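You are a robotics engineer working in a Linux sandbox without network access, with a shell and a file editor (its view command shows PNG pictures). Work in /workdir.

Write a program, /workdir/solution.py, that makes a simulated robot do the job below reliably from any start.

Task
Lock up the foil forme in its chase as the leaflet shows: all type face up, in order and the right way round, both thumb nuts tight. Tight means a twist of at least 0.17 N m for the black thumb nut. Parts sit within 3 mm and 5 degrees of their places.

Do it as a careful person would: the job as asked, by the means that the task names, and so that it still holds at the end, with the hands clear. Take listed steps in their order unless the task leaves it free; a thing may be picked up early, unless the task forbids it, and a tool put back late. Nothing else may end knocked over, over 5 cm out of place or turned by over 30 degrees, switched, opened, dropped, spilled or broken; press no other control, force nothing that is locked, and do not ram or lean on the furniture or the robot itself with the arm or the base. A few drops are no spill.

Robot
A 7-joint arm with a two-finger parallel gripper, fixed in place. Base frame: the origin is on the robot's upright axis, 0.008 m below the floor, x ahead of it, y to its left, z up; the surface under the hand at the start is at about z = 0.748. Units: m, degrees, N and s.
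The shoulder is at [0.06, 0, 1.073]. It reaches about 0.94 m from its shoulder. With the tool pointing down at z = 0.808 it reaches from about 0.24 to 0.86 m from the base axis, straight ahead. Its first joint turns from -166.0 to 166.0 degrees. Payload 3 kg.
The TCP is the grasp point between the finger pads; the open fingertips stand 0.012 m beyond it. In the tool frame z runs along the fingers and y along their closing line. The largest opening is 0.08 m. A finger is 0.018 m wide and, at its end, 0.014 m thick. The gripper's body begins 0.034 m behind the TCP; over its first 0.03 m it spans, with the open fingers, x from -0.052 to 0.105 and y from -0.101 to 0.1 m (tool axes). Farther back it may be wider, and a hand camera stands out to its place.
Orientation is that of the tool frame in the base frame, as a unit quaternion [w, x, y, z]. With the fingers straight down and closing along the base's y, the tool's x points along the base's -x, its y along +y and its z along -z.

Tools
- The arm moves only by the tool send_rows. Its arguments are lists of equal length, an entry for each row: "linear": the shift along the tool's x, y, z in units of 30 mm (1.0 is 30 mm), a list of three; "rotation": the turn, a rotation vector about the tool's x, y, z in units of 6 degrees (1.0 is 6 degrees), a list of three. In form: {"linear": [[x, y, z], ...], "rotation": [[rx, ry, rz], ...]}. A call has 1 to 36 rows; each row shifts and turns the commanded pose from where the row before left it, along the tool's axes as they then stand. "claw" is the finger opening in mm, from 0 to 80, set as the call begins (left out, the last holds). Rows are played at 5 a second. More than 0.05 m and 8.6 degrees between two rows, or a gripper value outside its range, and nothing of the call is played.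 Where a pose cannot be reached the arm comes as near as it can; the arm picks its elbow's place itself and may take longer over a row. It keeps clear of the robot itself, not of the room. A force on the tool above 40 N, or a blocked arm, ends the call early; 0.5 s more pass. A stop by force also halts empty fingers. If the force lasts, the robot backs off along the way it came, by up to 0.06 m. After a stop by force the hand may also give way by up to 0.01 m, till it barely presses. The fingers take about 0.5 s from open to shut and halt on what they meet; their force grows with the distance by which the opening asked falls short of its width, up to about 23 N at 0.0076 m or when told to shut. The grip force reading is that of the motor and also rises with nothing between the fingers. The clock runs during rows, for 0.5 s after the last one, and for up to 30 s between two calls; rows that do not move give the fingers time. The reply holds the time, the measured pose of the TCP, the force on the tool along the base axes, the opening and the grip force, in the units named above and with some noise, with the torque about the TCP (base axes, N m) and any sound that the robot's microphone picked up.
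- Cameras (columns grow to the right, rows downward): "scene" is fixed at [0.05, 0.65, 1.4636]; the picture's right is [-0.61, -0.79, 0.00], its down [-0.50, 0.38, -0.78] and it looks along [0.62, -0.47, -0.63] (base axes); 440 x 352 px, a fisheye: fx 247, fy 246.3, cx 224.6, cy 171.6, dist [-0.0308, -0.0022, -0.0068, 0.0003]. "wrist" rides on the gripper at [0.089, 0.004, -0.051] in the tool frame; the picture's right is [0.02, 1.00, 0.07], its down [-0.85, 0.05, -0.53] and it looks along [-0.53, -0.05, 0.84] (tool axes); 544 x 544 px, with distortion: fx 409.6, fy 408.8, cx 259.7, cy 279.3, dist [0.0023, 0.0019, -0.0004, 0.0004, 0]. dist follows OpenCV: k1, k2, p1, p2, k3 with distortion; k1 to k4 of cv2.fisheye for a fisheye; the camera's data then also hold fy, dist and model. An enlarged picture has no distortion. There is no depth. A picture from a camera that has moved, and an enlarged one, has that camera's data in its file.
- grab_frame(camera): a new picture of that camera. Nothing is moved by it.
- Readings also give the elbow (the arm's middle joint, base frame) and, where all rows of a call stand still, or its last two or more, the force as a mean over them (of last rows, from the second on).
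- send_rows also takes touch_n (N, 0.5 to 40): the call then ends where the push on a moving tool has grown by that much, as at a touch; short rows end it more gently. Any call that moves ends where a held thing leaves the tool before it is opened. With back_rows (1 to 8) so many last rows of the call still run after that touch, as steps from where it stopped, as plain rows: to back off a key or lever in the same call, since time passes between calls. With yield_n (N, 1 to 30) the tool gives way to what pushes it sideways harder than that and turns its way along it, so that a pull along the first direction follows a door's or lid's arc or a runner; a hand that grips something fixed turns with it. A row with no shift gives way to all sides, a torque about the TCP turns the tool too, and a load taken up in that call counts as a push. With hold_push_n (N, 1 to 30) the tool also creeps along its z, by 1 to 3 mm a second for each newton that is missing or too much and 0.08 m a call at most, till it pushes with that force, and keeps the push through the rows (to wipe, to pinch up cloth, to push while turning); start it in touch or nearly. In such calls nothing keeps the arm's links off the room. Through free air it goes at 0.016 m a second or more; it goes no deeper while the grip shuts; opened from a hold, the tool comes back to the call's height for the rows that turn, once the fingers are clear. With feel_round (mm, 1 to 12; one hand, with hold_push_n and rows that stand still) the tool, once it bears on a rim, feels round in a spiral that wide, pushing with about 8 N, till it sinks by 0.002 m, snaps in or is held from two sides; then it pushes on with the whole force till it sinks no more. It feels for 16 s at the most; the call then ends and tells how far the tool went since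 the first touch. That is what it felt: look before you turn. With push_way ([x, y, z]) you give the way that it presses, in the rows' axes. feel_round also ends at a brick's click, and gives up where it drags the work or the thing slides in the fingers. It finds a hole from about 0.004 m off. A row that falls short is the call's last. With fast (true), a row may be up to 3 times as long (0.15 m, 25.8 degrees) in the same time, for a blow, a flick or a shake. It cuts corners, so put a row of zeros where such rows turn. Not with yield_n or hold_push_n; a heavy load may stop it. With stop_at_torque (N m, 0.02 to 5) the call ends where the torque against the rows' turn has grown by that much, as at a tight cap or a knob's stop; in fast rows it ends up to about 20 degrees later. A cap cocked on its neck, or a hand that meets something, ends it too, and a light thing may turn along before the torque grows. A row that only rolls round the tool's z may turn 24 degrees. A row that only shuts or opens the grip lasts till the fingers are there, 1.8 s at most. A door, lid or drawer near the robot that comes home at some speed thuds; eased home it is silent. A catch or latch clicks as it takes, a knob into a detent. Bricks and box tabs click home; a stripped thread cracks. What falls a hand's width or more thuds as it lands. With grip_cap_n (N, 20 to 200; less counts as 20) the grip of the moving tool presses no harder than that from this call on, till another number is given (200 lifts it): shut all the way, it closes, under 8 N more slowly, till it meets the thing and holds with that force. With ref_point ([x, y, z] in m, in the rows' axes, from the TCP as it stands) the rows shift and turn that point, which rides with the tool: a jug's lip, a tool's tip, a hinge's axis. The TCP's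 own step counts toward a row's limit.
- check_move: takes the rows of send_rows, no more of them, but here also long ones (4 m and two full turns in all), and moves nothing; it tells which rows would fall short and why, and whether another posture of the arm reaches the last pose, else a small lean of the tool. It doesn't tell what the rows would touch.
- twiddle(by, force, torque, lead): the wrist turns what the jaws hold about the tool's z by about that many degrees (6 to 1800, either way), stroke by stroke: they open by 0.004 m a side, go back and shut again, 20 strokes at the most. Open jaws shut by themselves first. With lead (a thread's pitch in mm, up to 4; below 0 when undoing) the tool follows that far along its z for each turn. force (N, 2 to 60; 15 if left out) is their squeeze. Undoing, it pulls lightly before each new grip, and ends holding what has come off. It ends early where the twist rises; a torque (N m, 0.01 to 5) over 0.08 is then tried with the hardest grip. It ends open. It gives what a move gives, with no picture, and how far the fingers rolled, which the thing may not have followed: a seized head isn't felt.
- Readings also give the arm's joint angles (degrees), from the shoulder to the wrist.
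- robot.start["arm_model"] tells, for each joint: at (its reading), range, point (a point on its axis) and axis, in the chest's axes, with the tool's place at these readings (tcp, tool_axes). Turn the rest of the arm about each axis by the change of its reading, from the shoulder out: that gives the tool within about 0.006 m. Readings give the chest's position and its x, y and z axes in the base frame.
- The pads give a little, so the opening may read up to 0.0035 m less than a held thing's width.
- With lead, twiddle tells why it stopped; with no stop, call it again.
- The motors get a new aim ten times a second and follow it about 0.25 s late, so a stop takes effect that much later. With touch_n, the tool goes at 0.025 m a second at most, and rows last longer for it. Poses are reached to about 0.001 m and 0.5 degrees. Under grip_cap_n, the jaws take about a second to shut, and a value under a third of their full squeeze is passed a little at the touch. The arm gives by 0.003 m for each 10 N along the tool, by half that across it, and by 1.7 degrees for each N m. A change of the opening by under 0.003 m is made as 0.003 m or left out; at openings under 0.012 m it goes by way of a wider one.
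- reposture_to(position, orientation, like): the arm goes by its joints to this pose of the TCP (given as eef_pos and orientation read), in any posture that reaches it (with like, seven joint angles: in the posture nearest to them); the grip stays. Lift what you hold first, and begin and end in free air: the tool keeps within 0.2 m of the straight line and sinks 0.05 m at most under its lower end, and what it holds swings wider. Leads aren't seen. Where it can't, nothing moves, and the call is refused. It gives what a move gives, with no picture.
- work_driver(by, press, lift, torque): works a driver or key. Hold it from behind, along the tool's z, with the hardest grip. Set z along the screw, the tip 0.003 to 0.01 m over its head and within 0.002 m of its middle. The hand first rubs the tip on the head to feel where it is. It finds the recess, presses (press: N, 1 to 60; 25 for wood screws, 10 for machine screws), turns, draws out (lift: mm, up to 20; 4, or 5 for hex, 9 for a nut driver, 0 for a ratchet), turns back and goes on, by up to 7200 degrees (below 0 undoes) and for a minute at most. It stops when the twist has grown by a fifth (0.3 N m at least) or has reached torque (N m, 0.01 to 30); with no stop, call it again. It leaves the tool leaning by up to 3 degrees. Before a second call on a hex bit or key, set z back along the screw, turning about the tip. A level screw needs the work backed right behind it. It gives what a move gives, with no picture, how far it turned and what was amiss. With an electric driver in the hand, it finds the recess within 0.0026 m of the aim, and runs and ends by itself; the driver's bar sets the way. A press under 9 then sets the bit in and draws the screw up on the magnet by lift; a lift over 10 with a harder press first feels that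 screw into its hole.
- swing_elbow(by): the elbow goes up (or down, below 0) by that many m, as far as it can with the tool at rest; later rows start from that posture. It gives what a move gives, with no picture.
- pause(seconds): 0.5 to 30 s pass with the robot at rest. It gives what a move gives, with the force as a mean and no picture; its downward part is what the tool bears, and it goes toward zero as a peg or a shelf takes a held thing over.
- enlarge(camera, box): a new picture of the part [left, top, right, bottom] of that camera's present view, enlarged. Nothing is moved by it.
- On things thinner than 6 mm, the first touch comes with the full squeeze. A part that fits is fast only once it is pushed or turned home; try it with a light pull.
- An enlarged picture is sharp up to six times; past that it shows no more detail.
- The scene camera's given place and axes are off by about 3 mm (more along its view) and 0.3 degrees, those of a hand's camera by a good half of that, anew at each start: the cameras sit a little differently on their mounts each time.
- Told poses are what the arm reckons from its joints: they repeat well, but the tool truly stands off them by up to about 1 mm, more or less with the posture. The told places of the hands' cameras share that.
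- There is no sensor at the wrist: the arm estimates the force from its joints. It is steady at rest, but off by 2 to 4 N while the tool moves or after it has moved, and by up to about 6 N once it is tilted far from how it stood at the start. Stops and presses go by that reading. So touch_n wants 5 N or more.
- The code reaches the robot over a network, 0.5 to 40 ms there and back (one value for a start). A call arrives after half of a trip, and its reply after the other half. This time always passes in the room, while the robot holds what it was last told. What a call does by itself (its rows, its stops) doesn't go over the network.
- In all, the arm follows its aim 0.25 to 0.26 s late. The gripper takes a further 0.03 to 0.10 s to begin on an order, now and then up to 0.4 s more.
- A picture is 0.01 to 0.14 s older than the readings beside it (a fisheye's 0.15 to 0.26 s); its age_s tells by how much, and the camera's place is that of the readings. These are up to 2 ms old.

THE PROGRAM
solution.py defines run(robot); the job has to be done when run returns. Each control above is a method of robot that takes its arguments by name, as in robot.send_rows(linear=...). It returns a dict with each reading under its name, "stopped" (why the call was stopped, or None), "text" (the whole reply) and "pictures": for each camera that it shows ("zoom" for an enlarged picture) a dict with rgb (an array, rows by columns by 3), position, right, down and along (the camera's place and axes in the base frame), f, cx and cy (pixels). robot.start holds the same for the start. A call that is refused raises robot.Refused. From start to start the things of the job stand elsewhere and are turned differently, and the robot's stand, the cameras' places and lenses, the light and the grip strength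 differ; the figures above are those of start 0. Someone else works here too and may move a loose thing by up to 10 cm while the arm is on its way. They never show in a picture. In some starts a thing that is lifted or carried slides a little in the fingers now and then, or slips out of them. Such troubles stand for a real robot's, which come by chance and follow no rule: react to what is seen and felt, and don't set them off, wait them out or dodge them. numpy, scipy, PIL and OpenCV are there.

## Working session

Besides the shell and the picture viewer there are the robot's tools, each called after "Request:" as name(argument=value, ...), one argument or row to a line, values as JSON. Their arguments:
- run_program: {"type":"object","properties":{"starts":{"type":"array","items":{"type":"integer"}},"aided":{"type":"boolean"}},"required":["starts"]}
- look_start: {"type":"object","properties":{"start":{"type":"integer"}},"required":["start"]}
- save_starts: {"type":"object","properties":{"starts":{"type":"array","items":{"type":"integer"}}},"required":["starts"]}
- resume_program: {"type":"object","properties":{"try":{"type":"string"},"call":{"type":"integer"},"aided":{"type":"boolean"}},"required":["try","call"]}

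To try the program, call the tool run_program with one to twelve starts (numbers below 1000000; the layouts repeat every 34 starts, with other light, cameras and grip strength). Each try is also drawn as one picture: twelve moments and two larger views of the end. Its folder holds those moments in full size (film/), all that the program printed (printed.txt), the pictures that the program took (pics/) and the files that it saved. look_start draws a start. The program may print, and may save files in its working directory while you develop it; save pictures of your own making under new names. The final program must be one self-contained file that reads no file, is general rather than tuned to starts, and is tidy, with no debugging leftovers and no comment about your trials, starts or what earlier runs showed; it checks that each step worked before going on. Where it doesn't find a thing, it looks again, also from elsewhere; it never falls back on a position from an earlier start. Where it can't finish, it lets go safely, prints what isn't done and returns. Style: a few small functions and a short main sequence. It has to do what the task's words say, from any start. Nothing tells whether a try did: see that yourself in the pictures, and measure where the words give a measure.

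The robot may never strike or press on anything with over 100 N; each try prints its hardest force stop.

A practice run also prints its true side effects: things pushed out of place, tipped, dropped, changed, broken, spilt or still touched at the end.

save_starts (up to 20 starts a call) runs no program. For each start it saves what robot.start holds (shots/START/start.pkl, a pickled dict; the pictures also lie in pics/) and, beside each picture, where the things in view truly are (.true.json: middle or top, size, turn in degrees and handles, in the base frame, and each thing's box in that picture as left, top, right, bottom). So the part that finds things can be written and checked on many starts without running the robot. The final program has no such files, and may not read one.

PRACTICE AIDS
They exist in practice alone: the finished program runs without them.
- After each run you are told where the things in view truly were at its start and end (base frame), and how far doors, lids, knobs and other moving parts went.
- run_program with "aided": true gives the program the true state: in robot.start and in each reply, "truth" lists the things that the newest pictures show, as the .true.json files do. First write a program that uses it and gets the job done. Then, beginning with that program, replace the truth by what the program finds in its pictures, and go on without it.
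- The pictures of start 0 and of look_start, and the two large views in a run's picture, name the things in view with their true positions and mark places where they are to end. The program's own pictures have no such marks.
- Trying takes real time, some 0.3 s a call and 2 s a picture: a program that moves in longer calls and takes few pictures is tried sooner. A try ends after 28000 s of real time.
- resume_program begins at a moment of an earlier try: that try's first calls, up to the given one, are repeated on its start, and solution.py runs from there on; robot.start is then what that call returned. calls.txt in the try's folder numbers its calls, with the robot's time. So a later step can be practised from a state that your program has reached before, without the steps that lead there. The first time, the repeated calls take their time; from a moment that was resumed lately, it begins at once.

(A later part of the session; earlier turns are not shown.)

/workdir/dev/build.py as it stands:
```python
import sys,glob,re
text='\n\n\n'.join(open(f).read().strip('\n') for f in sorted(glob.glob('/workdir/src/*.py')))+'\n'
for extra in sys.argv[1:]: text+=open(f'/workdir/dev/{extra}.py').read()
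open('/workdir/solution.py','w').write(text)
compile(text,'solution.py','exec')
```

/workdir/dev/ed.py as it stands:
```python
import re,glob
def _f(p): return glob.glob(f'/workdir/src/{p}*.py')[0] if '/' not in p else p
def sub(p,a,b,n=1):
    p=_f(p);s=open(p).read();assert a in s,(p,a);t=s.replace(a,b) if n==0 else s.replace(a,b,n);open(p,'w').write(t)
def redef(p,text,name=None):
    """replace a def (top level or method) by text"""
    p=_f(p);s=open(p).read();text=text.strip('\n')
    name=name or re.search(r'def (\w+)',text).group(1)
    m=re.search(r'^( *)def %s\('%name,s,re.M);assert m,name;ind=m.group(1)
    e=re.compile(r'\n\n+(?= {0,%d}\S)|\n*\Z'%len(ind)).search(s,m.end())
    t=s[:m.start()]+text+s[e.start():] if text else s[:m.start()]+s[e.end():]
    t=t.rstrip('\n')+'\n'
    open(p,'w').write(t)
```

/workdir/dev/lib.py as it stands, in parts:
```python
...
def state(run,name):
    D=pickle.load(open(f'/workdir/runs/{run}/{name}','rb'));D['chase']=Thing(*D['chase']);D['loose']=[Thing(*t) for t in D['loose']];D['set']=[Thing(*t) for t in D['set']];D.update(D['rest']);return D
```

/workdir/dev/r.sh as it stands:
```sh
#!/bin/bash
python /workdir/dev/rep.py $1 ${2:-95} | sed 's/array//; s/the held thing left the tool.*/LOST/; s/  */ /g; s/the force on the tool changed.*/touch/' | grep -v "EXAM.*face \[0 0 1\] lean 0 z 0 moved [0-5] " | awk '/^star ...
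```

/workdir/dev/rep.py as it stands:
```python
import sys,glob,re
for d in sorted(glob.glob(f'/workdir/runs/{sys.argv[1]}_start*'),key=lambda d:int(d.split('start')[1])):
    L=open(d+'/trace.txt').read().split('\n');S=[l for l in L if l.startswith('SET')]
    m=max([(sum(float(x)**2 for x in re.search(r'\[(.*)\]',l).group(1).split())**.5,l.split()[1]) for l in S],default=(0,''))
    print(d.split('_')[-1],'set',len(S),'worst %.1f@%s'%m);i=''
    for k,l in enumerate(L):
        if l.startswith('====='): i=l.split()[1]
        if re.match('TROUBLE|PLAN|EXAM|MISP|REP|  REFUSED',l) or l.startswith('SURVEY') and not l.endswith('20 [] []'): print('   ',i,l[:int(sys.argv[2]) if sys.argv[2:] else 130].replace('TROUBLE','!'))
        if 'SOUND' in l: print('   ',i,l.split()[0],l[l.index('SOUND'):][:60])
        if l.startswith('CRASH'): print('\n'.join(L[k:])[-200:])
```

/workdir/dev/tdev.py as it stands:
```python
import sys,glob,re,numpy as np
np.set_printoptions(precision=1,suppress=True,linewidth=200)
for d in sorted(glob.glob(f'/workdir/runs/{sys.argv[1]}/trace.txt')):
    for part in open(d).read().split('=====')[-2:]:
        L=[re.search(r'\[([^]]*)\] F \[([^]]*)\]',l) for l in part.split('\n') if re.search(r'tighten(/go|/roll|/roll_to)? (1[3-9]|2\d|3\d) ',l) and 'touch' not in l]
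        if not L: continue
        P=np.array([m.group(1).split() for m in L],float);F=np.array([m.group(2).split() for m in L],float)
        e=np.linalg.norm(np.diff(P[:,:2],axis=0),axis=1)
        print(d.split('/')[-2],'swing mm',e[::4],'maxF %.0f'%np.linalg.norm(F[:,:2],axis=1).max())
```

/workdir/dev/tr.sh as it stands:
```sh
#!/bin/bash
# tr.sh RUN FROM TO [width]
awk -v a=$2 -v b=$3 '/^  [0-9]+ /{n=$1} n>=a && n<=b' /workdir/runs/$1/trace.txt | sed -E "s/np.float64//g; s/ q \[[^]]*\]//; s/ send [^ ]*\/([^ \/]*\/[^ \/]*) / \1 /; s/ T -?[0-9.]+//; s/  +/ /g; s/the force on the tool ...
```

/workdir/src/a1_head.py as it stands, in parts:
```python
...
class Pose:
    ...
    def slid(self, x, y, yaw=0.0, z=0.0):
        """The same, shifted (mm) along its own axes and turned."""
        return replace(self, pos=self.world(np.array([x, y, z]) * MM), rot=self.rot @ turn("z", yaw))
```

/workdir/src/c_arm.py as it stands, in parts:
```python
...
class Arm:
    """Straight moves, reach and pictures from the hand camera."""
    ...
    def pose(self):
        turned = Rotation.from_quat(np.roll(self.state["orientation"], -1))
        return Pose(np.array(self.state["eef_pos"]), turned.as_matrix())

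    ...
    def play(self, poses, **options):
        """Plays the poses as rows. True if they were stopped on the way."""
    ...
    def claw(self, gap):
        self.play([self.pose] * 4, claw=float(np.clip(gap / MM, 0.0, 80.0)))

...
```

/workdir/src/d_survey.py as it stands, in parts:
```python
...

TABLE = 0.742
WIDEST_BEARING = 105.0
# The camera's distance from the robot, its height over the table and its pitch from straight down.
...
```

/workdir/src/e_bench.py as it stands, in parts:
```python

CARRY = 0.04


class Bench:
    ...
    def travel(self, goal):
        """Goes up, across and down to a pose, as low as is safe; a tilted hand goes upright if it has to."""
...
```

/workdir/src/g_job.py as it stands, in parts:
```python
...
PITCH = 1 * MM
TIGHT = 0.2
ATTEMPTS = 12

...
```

```bash
cd /workdir; cp -r src bak/s34b; for d in runs/034_*; do echo $d $(cat $d/printed.txt | head -3); done; dev/r.sh 034 110 26; python dev/tdev.py '034*'; ls runs/034_start4 | head -40
```

```text
runs/034_start12
runs/034_start24
runs/034_start25
runs/034_start26
runs/034_start28
runs/034_start29
runs/034_start31
runs/034_start32
runs/034_start33
runs/034_start4
runs/034_start47
runs/034_start56
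start4 set 20 worst 1.6@13
 1 PLAN lifts rule tilts -0 -0
 2 PLAN lifts peace tilts 30 30
 3 PLAN lifts level tilts -30 -30
 4 PLAN lifts rule tilts -15 -15
 4 PLAN rake 267 enter by green lean 44 60mm 0.944>0.905
 4 PLAN lifts green tilts -0 -0
 4 PLAN rake 278 enter by green lean 44 60mm 0.944>0.905
 4 REP follow 298 enter [ 0.35 15.44 0. ] -10.3 r 0.917
 4 PLAN lifts flower tilts -0 -0
 4 PLAN rake 309 enter by green lean 24 138mm 0.917>0.827
 4 REP follow 328 enter [24.09 -9.91 0. ] 1.7 r 0.842
 4 PLAN lifts enter tilts 30 30
 6 PLAN rake 407 reglet by green lean 24 147mm 0.919>0.832
 6 REP follow 427 reglet [18.07 7.81 0. ] -43.4 r 0.821
 6 PLAN lifts reglet tilts -15 -15
 11 PLAN lifts two tilts -0 -0
 14 PLAN rake 704 green by green lean 24 138mm 0.914>0.829
 14 ! 711 <genexpr>/rake_in/travel/go row 6: LOST
 14 PLAN rake 785 green by green lean 24 138mm 0.914>0.829
 14 REP follow 804 green [-12.14 -41.5 0. ] -39.6 r 0.881
 14 PLAN rake 804 green by green lean 24 75mm 0.881>0.829
 14 REP follow 822 green [-4.28 2.09 0. ] -4.3 r 0.833
 15 PLAN lifts green tilts 30 30
 16 MISPLACED [15, 14]
 17 MISPLACED [15]
start12 set 20 worst 1.3@14
 6 PLAN drag reglet
 6 REP follow 311 reglet [ 2.69 -2.52 0. ] -0.0 r 0.788
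 13 PLAN lifts rule tilts -0 -0
 16 MISPLACED [15, 14]
 17 MISPLACED [15]
start24 set 20 worst 1.2@11
 0 PLAN drag red
 0 REP follow 120 red [0.14 0.33 0. ] 0.1 r 0.701
 11 PLAN lifts two tilts -15 -15
 16 MISPLACED [15, 14]
 17 MISPLACED [15]
 19 PLAN lifts nut tilts -15 -15
 19 ! 820 shift_part/<genexpr>/carry_over/pick the fingers missed the nut
start25 set 20 worst 1.2@14
 0 ! 109 fetch/pick/go row 8: touch
 2 ! 246 fetch/pick/go row 6: LOST
 2 MISPLACED [0]
 8 ! 515 fetch/pick/go row 6: LOST
 8 MISPLACED [6]
 8 ! 599 fetch/travel/go row 4: LOST
 8 SURVEY 658 19 ['seven'] []
 8 EXAM 684 seven 1.09 face [ 0 -1 0] lean 0 z 0 moved 22 chase 42 []
 8 PLAN lifts seven tilts -15 -15
 8 EXAM 723 seven 1.06 face [ 0 -1 0] lean 0 z 0 moved 1 chase 50 []
 8 PLAN turnings seven tilts 36 -29
 8 MISPLACED [6]
 14 PLAN drag green
 14 REP follow 1020 green [-0.89 -0.39 0. ] -0.0 r 0.787
 16 MISPLACED [15, 14]
 17 MISPLACED [15]
start26 set 20 worst 1.2@15
 6 PLAN drag reglet
 6 REP follow 318 reglet [ 36.85 -13.08 0. ] 0.1 r 0.823
 6 PLAN lifts reglet tilts -15 -15
 10 ! 451 fetch/pick/go row 6: LOST
 10 SURVEY 510 19 ['nought'] []
 10 EXAM 534 nought 1.03 face [ 0 -1 0] lean 0 z 0 moved 24 chase 79 []
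 10 PLAN turnings nought tilts 48 -17
 16 MISPLACED [15, 14]
 17 MISPLACED [15]
start28 set 20 worst 1.2@13
 2 ! 194 fetch/travel/go row 18: LOST
 2 SURVEY 235 20 [] [('peace', ([-76.99, 0.57, 8. ]))]
 2 EXAM 259 peace 0.92 face [0 0 1] lean 0 z 8 moved 1 chase -36 []
 2 PLAN lifts peace tilts -0 -0
 2 MISPLACED [0]
 4 ! 387 fetch/travel/go row 6: LOST
 4 ! 471 fetch/pick/go row 6: LOST
 11 ! 788 fetch/pick/go row 6: LOST
 16 MISPLACED [15, 14]
 17 MISPLACED [15]
start29 set 20 worst 1.4@11
 8 PLAN lifts seven tilts -15 -15
 13 PLAN lifts rule tilts -15 -15
 16 MISPLACED [15, 14]
 17 MISPLACED [15]
start31 set 20 worst 1.1@11
 0 PLAN drag red
 0 REP follow 109 red [0.89 0.37 0. ] -0.4 r 0.788
 2 ! 175 fetch/travel/go row 8: LOST
 2 MISPLACED [0]
 5 ! 343 fetch/pick the fingers missed the exit
 5 ! 396 fetch/pick/go row 5: LOST
 6 PLAN drag reglet
 6 REP follow 508 reglet [-3.08 -1.7 0. ] 0.0 r 0.693
 6 PLAN lifts reglet tilts -15 -15
 16 MISPLACED [15, 14]
 16 ! 872 fetch/travel/go row 10: LOST
 16 MISPLACED [15, 14]
 17 MISPLACED [15]
start32 set 20 worst 1.2@14
 2 ! 171 fetch/pick the fingers missed the peace
 2 MISPLACED [0]
 3 ! 268 lay_in the level did not get down to the floor
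 16 MISPLACED [15, 14]
 17 MISPLACED [15]
start33 set 20 worst 1.2@9
 6 ! 309 fetch/travel/go row 5: LOST
 6 ! 371 fetch/pick the fingers missed the reglet
 10 ! 555 fetch/travel/go row 6: LOST
 10 SURVEY 605 19 ['nought'] []
 10 EXAM 630 nought 1.03 face [ 0 -1 0] lean 0 z 0 moved 50 chase 240 []
 10 PLAN turnings nought tilts 36 -29
 10 ! 684 fetch/pick/go row 5: LOST
 11 ! 792 fetch/pick/go row 6: LOST
 16 MISPLACED [15, 14]
 17 MISPLACED [15]
start47 set 20 worst 1.2@13
 6 PLAN drag reglet
 6 REP follow 319 reglet [5.54 1.65 0. ] 0.0 r 0.798
 7 ! 364 fetch/pick/go row 6: LOST
 7 MISPLACED [6]
 13 PLAN lifts rule tilts -15 -15
 16 MISPLACED [15, 14]
 17 MISPLACED [15]
start56 set 20 worst 1.3@7
 2 ! 175 fetch/pick/go row 6: LOST
 2 MISPLACED [0]
 4 ! 324 fetch/pick the fingers missed the enter
 16 MISPLACED [15, 14]
 16 ! 780 fetch/travel/go row 10: LOST
 16 SURVEY 827 20 [] [('quoin', ([100.57, 8.05, 8. ]))]
 16 EXAM 851 quoin 0.95 face [0 0 1] lean 21 z 20 moved 12 chase -12 []
 16 PLAN lifts quoin tilts 16 30
 16 MISPLACED [15, 14]
 17 MISPLACED [15]
034_start12 swing mm [0.9 0.3 0.2 0.5 0.  0.4 0.2 0.8] maxF 4
034_start12 swing mm [0.5 0.9 0.1 0.2 0.5 0.3 0.  0.1] maxF 6
034_start24 swing mm [0.4 0.4 0.1 0.3 0.8 1.  0.2 0. ] maxF 4
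034_start24 swing mm [0.5 0.3 0.5 0.3 0.2 0.1 0.2 0.3] maxF 3
034_start25 swing mm [1.3 0.4 1.  0.5 0.3 0.3 0.1 0.5] maxF 6
034_start25 swing mm [1.  0.7 0.9 0.4 1.3 0.9 0.5 0.5] maxF 8
034_start26 swing mm [0.6 0.3 0.5 0.6 0.3 0.4 0.8 0.8] maxF 5
034_start26 swing mm [0.5 0.7 0.7 0.6 0.8 0.1 0.9 0.4] maxF 3
034_start28 swing mm [0.2 0.  0.4 0.1 0.4 0.5 0.7 0. ] maxF 3
034_start28 swing mm [0.9 1.3 1.5 0.6 1.2 0.7 0.2 0. ] maxF 3
034_start29 swing mm [0.3 0.7 0.2 0.6 0.2 0.3 0.1 0.1] maxF 3
034_start29 swing mm [0.9 1.6 0.9 0.4 0.9 1.1 0.5 0.2] maxF 3
034_start31 swing mm [0.9 1.1 1.1 1.  1.1 1.  0.9 0.8 0.2] maxF 4
034_start31 swing mm [1.1 1.1 1.4 0.7 0.5 1.  0.5 1.1 0.6] maxF 4
034_start32 swing mm [0.9 0.6 0.8 0.3 0.2 0.2 0.9 0.4] maxF 3
034_start32 swing mm [0.4 0.9 0.4 0.3 0.6 0.4 0.7 0.3] maxF 3
034_start33 swing mm [0.6 0.8 1.3 0.6 0.6 1.  0.5 0.4] maxF 5
034_start33 swing mm [0.6 0.4 0.7 0.8 0.4 0.2 0.5 0.3] maxF 2
034_start4 swing mm [1.  0.6 0.8 0.9 0.7 1.3 0.4 1.1] maxF 6
034_start4 swing mm [0.6 0.4 0.7 0.7 0.8 0.4 0.4 0.2] maxF 7
034_start47 swing mm [0.5 0.2 0.6 0.1 0.1 0.4 0.6 0.5] maxF 5
034_start47 swing mm [0.4 0.2 1.2 0.3 0.4 0.6 0.1 0.3] maxF 4
034_start56 swing mm [0.4 1.  0.7 0.2 0.3 0.9 0.4 0.3] maxF 7
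034_start56 swing mm [0.4 0.3 0.7 0.7 0.6 0.2 0.4 0.6] maxF 7
b0.pkl
b1.pkl
b10.pkl
b11.pkl
b12.pkl
b13.pkl
b14.pkl
b15.pkl
b16.pkl
b17.pkl
b18.pkl
b19.pkl
b2.pkl
b3.pkl
b4.pkl
b5.pkl
b6.pkl
b7.pkl
b8.pkl
b9.pkl
calls.txt
film
film.png
fits.pkl
pics
printed.txt
r711.pkl
solution.py
trace.txt
```

View /workdir/runs/034_start33/film.png

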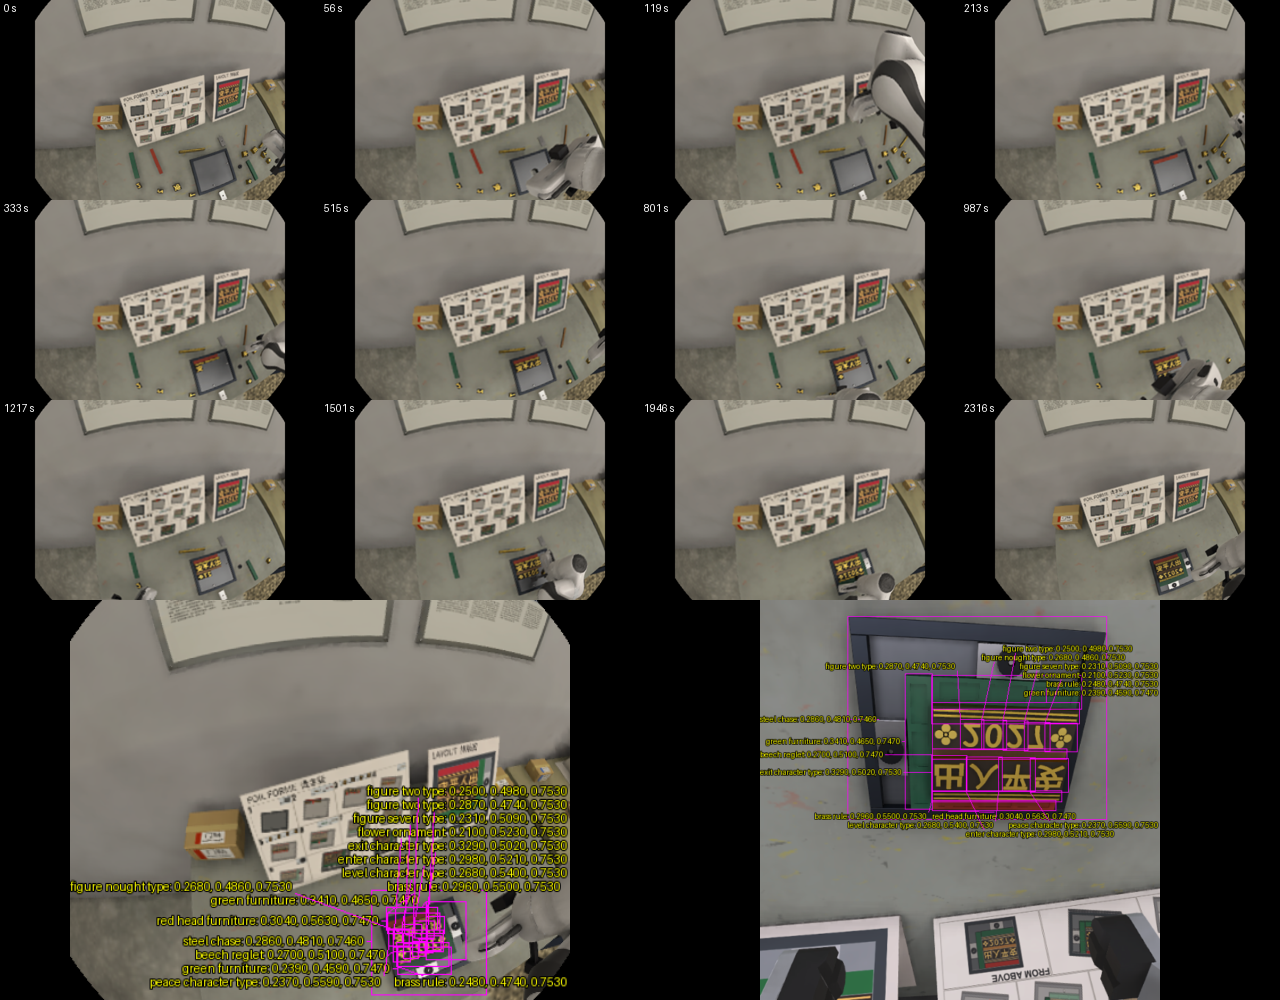

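```bash
cd /workdir && ls runs/034_start33/film; for d in runs/034_*; do echo $d; grep stop_at_torque $d/trace.txt | sed -E 's/.*\] F (\[[^]]*\]) (T [^q]*)q.*\] ?(.*)/   \2 \3/' | cut -c1-70 | tr '\n' '|' | sed 's/  */ /g; s/the torque against[^|]*//g'; echo; done
```

```text
00_0s.png
01_56s.png
02_119s.png
03_213s.png
04_333s.png
05_515s.png
06_801s.png
07_987s.png
08_1217s.png
09_1501s.png
10_1946s.png
11_2316s.png
runs/034_start12
 T -0.25 w 23.6 g 23 STOP row 3: the torque grew by the amount aske| T -0.13 w 23.6 g 23 STOP row 3: the torque grew by the amount aske| T -0.31 w 24.0 g 23 STOP row 4: the torque grew by the amount aske| T -0.09 w 24.0 g 23 STOP row 5: the torque grew by the amount aske|
runs/034_start24
 T -0.17 w 23.6 g 42 STOP row 3: the torque grew by the amount aske| T -0.08 w 23.8 g 42 STOP row 2: the torque grew by the amount aske| T 0.00 w 23.3 g 42 STOP row 2: the torque grew by the amount asked| T 0.01 w 23.2 g 42 STOP row 2: the torque grew by the amount asked|
runs/034_start25
 T -0.10 w 23.2 g 38 STOP row 7: the torque grew by the amount aske| T -0.17 w 23.7 g 39 STOP row 2: the torque grew by the amount aske| T -0.20 w 23.7 g 38 STOP row 2: the torque grew by the amount aske| T 0.02 w 23.7 g 38 STOP row 2: the torque grew by the amount asked|
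runs/034_start26
 T 0.26 w 23.5 g 21 STOP row 6: the torque grew by the amount asked| T 0.23 w 23.5 g 21 STOP row 5: the torque grew by the amount asked| T 0.13 w 23.5 g 21 STOP row 7: the torque grew by the amount asked| T 0.06 w 23.5 g 21 STOP row 7: the torque grew by the amount asked|
runs/034_start28
 T -0.13 w 23.1 g 42 STOP row 2: the torque grew by the amount aske| T 0.04 w 23.1 g 42 STOP row 2: the torque grew by the amount asked| T 0.02 w 23.8 g 42 STOP row 2: the torque grew by the amount asked| T 0.15 w 23.8 g 42 STOP row 2: the torque grew by the amount asked|
runs/034_start29
 T -0.13 w 23.2 g 29 STOP row 2: the torque grew by the amount aske| T -0.05 w 23.6 g 29 STOP row 3: the torque grew by the amount aske| T -0.32 w 23.6 g 30 STOP row 8: the torque grew by the amount aske| T -0.16 w 23.9 g 28 STOP row 2: the torque grew by the amount aske|
runs/034_start31
 T 0.12 w 23.4 g 24 | T -0.03 w 23.8 g 24 STOP row 3: the torque grew by the amount aske| T 0.06 w 23.8 g 24 STOP row 3: the torque grew by the amount asked| T -0.07 w 23.4 g 24 STOP row 7: the torque grew by the amount aske| T 0.13 w 23.8 g 24 | T 0.02 w 23.4 g 25 STOP row 9: the torque grew by the amount asked|
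runs/034_start32
 T -0.30 w 23.5 g 24 STOP row 3: the torque grew by the amount aske| T -0.20 w 23.5 g 24 STOP row 3: the torque grew by the amount aske| T -0.18 w 23.5 g 24 STOP row 2: the torque grew by the amount aske| T -0.23 w 23.5 g 24 STOP row 3: the torque grew by the amount aske|
runs/034_start33
 T 0.20 w 23.4 g 39 STOP row 2: the torque grew by the amount asked| T 0.23 w 23.4 g 39 STOP row 3: the torque grew by the amount asked| T -0.07 w 23.0 g 39 STOP row 7: the torque grew by the amount aske| T 0.15 w 23.4 g 39 STOP row 9: the torque grew by the amount asked|
runs/034_start4
 T -0.31 w 23.4 g 36 STOP row 3: the torque grew by the amount aske| T -0.14 w 23.0 g 36 STOP row 6: the torque grew by the amount aske| T -0.09 w 23.4 g 36 STOP row 2: the torque grew by the amount aske| T -0.08 w 23.4 g 36 STOP row 2: the torque grew by the amount aske|
runs/034_start47
 T -0.23 w 23.3 g 35 STOP row 7: the torque grew by the amount aske| T -0.11 w 23.3 g 35 STOP row 7: the torque grew by the amount aske| T -0.18 w 23.3 g 35 STOP row 5: the torque grew by the amount aske| T -0.24 w 23.3 g 34 STOP row 5: the torque grew by the amount aske|
runs/034_start56
 T -0.27 w 23.4 g 42 STOP row 3: the torque grew by the amount aske| T -0.36 w 23.4 g 42 STOP row 3: the torque grew by the amount aske| T -0.24 w 23.4 g 42 STOP row 2: the torque grew by the amount aske| T -0.03 w 23.4 g 42 STOP row 2: the torque grew by the amount aske|
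```

```bash
cd /workdir && grep -h -o "SOUND.*" runs/034_*/trace.txt | cut -c1-60 | sort | uniq -c | sort -rn | head; dev/tr.sh 034_start32 255 272 190; echo; dev/tr.sh 034_start25 104 111 190; grep -A3 "^SURVEY" runs/034_start25/trace.txt | head -0
```

```text
 255 push/go 8 [556. 374.2 818.6] F [ 0. 0.5 -0.4] w 0.0 g 19 
 256 travel/go 7 [570.9 362.9 872.6] F [-0.9 0.2 -0.2] w 0.0 g 19 
 257 grab_frame seat/look_at_set/see_chase/look 
 258 enlarge seat/look_at_set/see/look {'box': [177, 104, 349, 277]}
fit peace 0.92 moved [ 0.12 -0.08 0. ] -0.2 vs true None
SET 2 peace [-0.22 0.51 0. ] -0.2
===== 3 level 258 398.6
 259 travel/go 21 [239.9 678.5 859.9] F [ 0.4 -0.5 0.1] w 0.0 g 18 
 260 enlarge fetch/pick/see/look {'box': [203, 143, 370, 310]}
fit level 1.00 moved [-0.47 -0.14 0. ] -0.1 vs true None
 261 pick/go 6 {'claw': (48.0)} [240.1 680. 795.6] F [-0.6 0.8 -0.3] w 47.8 g 0 
 262 pick/go 10 {'touch_n': 9} [239.7 679.3 759.8] F [0.8 1.4 0.8] w 47.8 g 0 
 263 pick/claw 4 {'claw': 0.0} [239.7 679.3 759.8] F [0.8 0.7 0.7] w 35.9 g 24 
 264 pick/go 6 [240.1 678.6 790.1] F [-0.4 -0.6 -3.1] w 35.9 g 24 
 265 travel/go 20 [548.9 398.5 802.1] F [-0.2 1.9 -1.5] w 35.9 g 24 
 266 grab_frame fetch/see_chase/look 
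 267 send lay_in/go 4 [545.8 397.8 798.1] F [ 0.1 0.8 -2.7] w 35.9 g 24 
 268 send lay_in/touch 8 {'touch_n': 9} [545.9 397.9 775.8] F [-0.1 2. -1.3] w 35.9 g 24 STOP row 8: the force on the tool changed by as much as was aske
TROUBLE 268 lay_in the level did not get down to the floor
 270 empty_hand/claw 4 {'claw': 0.0} [546.1 398.1 776. ] F [-0.1 2. -1.5] w 35.9 g 24 
 271 travel/go 12 [504.7 268.9 795. ] F [ 0.9 3.2 -1.7] w 35.9 g 24 
 272 put_down/touch 8 {'touch_n': 9} [505.3 268.9 768.4] F [ 0.4 1.2 -0.8] w 35.9 g 24 

 104 paus get_to_know/__init__/survey/look_round/swing 0 {'seconds': 0.5} [ 724.6 -175. 1078.4] F [3.5 0.4 0.5] w 80.0 g 0 
 105 grab_frame get_to_know/__init__/survey/look_round/look 
SURVEY 105 20 [] []
===== 0 red 105 138.1
 106 travel/go 29 [786.1 230.9 853.5] F [ 1.2 4. -1.7] w 80.0 g 0 
 107 enlarge fetch/pick/see/look {'box': [93, 0, 457, 364]}
fit red 0.93 moved [0.2 0.35 0. ] 0.0 vs true None
 108 pick/go 6 {'claw': (30.0)} [786. 231.4 789.2] F [ 3. -0.3 1.4] w 30.4 g 0 
 109 pick/go 10 {'touch_n': 9} [787.3 231.8 763.6] F [ 2.6 -0.5 2. ] w 30.4 g 0 STOP row 8: the force on the tool changed by as much as was aske
TROUBLE 109 fetch/pick/go row 8: touch
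 111 travel/go 22 [413. 357.5 988.4] F [ 2.4 0.8 -0.3] w 30.4 g 0 
```

```bash
cd /workdir && grep -l "SOUND" runs/*/trace.txt | head; grep -ih -o "\(thud\|crack\|click\|sound\|heard\)[^']\{0,60\}" runs/*/trace.txt runs/*/printed.txt runs/*/calls.txt 2>/dev/null | sort | uniq -c | head; dev/tr.sh 034_start32 272 275 190; tail -n 12 runs/034_start26/calls.txt | cut -c1-200; grep -n "=====" runs/034_start26/trace.txt | tail -2;  grep stop_at_torque runs/034_start26/trace.txt | cut -c1-60; grep stop_at_torque runs/034_start56/trace.txt | cut -c1-60; cat dev/x4.py
```

```text
runs/026_start0/trace.txt
runs/027_start6/trace.txt
      2 SOUND thud
 272 put_down/touch 8 {'touch_n': 9} [505.3 268.9 768.4] F [ 0.4 1.2 -0.8] w 35.9 g 24 
 273 put_down/touch 14 {'touch_n': 6} [505.5 268.9 768. ] F [ 0.4 0.5 -1.6] w 35.9 g 24 STOP row 4: the force on the tool changed by as much as was aske
 274 let_go/claw 4 {'claw': 39.90} [505.6 269. 768. ] F [0.5 0.6 1. ] w 39.7 g 0 
 275 let_go/go 6 [505.3 269.1 802.8] F [-0.2 1.5 0.1] w 39.7 g 0 
1041 1920.8 s enlarge
1042 1920.8 s enlarge
1043 1920.9 s enlarge
1044 1920.9 s enlarge
1045 1921.0 s enlarge
1046 1921.0 s enlarge
1047 1921.1 s enlarge
1048 1921.5 s enlarge
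1049 1921.5 s enlarge
1050 1921.6 s enlarge
1051 1923.2 s send_rows
1052 1924.3 s send_rows
1011:===== 18 nut 853 1378.7
1104:===== 19 nut 942 1647.9
  932 send tighten 12 {'stop_at_torque': 0.2} [360.5 484.9 7
  937 send tighten 12 {'stop_at_torque': 0.2} [360.4 484.9 7
  1021 send tighten 12 {'stop_at_torque': 0.2} [500.2 455.6 
  1026 send tighten 12 {'stop_at_torque': 0.2} [500.1 455.6 
  1037 send tighten 12 {'stop_at_torque': 0.2} [394.9 331.  
  1042 send tighten 12 {'stop_at_torque': 0.2} [394.7 330.9 
  1126 send tighten 12 {'stop_at_torque': 0.2} [527.  277.9 
  1131 send tighten 12 {'stop_at_torque': 0.2} [527.  278.  

def run(robot):
    robot=traced(robot);arm=Arm(robot);f=open('/workdir/dev/x4.txt').read().split()
    b=restore(arm,'/workdir/runs/'+f[0]);mv=arm.move
    def move(*a,**k):
        if k.get('touch_n')==14 and k.get('step')==.004: arm.look();r=mv(*a,**k);arm.look();return r
        return mv(*a,**k)
    arm.move=move
    try:
        for x in f[1:]:
            if x.isdigit(): set_part(b,int(x))
            else: note('REP',x,rake_in(b,max([p for p in b.loose if p.kind==x],key=b.remoteness)))
    except Exception: note('CRASH',_tb.format_exc()[-600:])
```

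```bash
cd /workdir && dev/tr.sh 034_start26 930 942 150; cat > dev/x5.py <<'E'

def run(robot):
    arm=Arm(robot)
    def tq():
        return np.mean([robot.pause(seconds=0.5)['torque'][2] for _ in range(2)])
    def sweep(way,n):
        arm.claw(0.034);arm.claw(0.0);out=[]
        for k in range(n):
            arm.play([arm.pose.slid(0,0,way*1.0)]*1);out.append(arm.state['torque'][2])
        c=tq();arm.claw(0.034);o=tq()
        print(way,np.round(np.array(out)-o,2).tolist(),'rest %.2f'%(c-o),'g',arm.state['grasp_force'])
    sweep(1,14)
    sweep(1,8)
    sweep(-1,14)
    sweep(-1,14)
    arm.claw(0.034);out=[]
    for k in range(14):
        arm.play([arm.pose.slid(0,0,-1.0)]);out.append(arm.state['torque'][2])
    print('free',np.round(np.array(out)-tq(),2).tolist())
E
python dev/build.py x5
```

```text
 930 send tighten/roll_to 22 [360.3 485.1 780.5] F [-1.2 -0.6 -0.8] w 34.0 g 0 
 931 send tighten/claw 4 {'claw': 0.0} [360.3 484.9 780.5] F [-1.2 -1.6 -0.9] w 23.8 g 21 
 932 send tighten 12 {'stop_at_torque': 0.2} [360.5 484.9 780.5] F [ 0. -1.2 -1.7] w 23.5 g 21 STOP row 6: the torque grew by the amount asked; the co
 933 send tighten/roll_to 21 [360.7 484.6 780.2] F [-0.9 0.8 -1.6] w 23.8 g 21 
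 934 send tighten/claw 4 {'claw': 34.0} [360.7 484.6 780.3] F [-0.9 0.7 -1.7] w 34.0 g 0 
 935 send tighten/roll_to 22 [360.4 484.6 780.3] F [-1.3 -0.7 -1. ] w 34.0 g 0 
 936 send tighten/claw 4 {'claw': 0.0} [360.4 484.8 780.3] F [-1.4 0.7 -1. ] w 23.8 g 22 
 937 send tighten 12 {'stop_at_torque': 0.2} [360.4 484.9 780.3] F [-2. -0.6 -0.2] w 23.5 g 21 STOP row 5: the torque grew by the amount asked; the co
 938 send tighten/roll_to 21 [360.7 484.6 780. ] F [-0.7 -2. -0.8] w 23.8 g 20 
 939 send tighten/claw 4 {'claw': 34.0} [360.4 484.9 780. ] F [-1.4 -1.1 -0.7] w 34.0 g 0 
 940 travel/go 10 [388.6 493.4 888.4] F [-1.4 -2.2 -0.8] w 34.0 g 0 
 941 grab_frame seat/look_at_set/see_chase/look 
 942 enlarge seat/look_at_set/see/look {'box': [199, 124, 323, 249]}
fit nut 0.91 moved [-0.42 -0.2 0. ] -0.0 vs true None
SET 18 nut [-0.42 -0.2 -0. ] -0.0
===== 19 nut 942 1647.9
```

Request:
resume_program(
  try="034_start26",
  call=939,
)

```text
start 26: the program ran to its end; ended at 1730 s after 97 calls; force stops 0; side effects: none; picture: runs/035_start26/film.png
truly, at the start (base frame, m): steel chase middle [0.435, 0.51, 0.756], turned -50.0 degrees; red head furniture middle [0.634, 0.571, 0.749], turned 7.0 degrees; beech reglet middle [0.336, 0.81, 0.749], turned 129.0 degrees; green furniture middle [0.047, 0.807, 0.749], turned 128.0 degrees; green furniture middle [0.738, 0.414, 0.749], turned -131.0 degrees; brass rule middle [0.488, 0.66, 0.755], turned -47.0 degrees; brass rule middle [0.765, 0.109, 0.755], turned -150.0 degrees; peace character type middle [0.257, 0.657, 0.755], turned 9.0 degrees; level character type middle [0.279, 0.587, 0.755], turned 67.0 degrees; enter character type middle [0.249, 0.464, 0.755], turned -105.0 degrees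; exit character type middle [0.647, 0.446, 0.755], turned 125.0 degrees; flower ornament middle [0.627, 0.237, 0.755], turned 128.0 degrees; figure seven type middle [0.592, 0.384, 0.755], turned -177.0 degrees; figure nought type middle [0.467, 0.313, 0.755], turned -15.0 degrees; figure two type middle [0.521, 0.307, 0.755], turned 157.0 degrees; wedge quoin middle [0.158, 0.7, 0.749], turned 33.0 degrees
truly, at the end (base frame, m): steel chase middle [0.435, 0.51, 0.756], turned -50.0 degrees; green furniture middle [0.482, 0.477, 0.757], turned 40.0 degrees; green furniture middle [0.383, 0.503, 0.757], turned -50.0 degrees; brass rule middle [0.397, 0.515, 0.763], turned -50.0 degrees; exit character type middle [0.482, 0.516, 0.763], turned -50.0 degrees; figure seven type middle [0.392, 0.554, 0.763], turned -50.0 degrees; figure two type middle [0.434, 0.503, 0.763], turned -50.0 degrees; figure nought type middle [0.42, 0.52, 0.763], turned 130.0 degrees; figure two type middle [0.406, 0.537, 0.763], turned -50.0 degrees; flower ornament middle [0.376, 0.573, 0.763], turned 130.0 degrees; wedge quoin middle [0.361, 0.485, 0.757], turned -50.0 degrees; wedge quoin middle [0.501, 0.456, 0.757], turned 40.0 degrees; black thumb nut middle [0.361, 0.484, 0.768], turned -144.0 degrees; leaflet middle [0.502, 0.881, 0.876], turned -40.0 degrees
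1 [-0.09, -0.0, -0.07, 0.04, 0.01, 0.01, 0.09, 0.06, 0.12, 0.06, 0.16, 0.22, 0.22, 0.16] rest 0.18 g 0.0
1 [0.1, 0.13, 0.21, 0.23, 0.21, 0.14, 0.12, 0.09] rest 0.05 g 0.1
-1 [-0.15, -0.03, -0.03, -0.06, -0.08, -0.13, -0.13, -0.1, -0.05, -0.13, -0.16, -0.11, -0.14, -0.16] rest -0.10 g 0.0
-1 [-0.14, -0.2, -0.24, -0.24, -0.2, -0.15, -0.15, -0.16, -0.07, -0.17, -0.16, -0.17, -0.14, -0.11] rest -0.05 g 0.0
free [-0.08, -0.01, 0.0, -0.02, 0.0, -0.02, -0.04, -0.06, -0.07, -0.05, -0.07, -0.05, -0.03, 0.0]
```

```bash
cd /workdir && cat > /tmp/e.py <<'E'
import sys;sys.path.insert(0,'/workdir/dev')
from ed import *
sub('d_','''TABLE = 0.742
''','''# About the table's height; only the first search for the chase goes by it.
TABLE = 0.742
''')
sub('e_','''CARRY = 0.04
''','''# The least height over the table at which the hand and its load travel.
CARRY = 0.04
''')
sub('g_','''TIGHT = 0.2
''','''TIGHT = 0.2  # N m
''')
E
python /tmp/e.py; python dev/build.py trace
```

```text
(no output)
```

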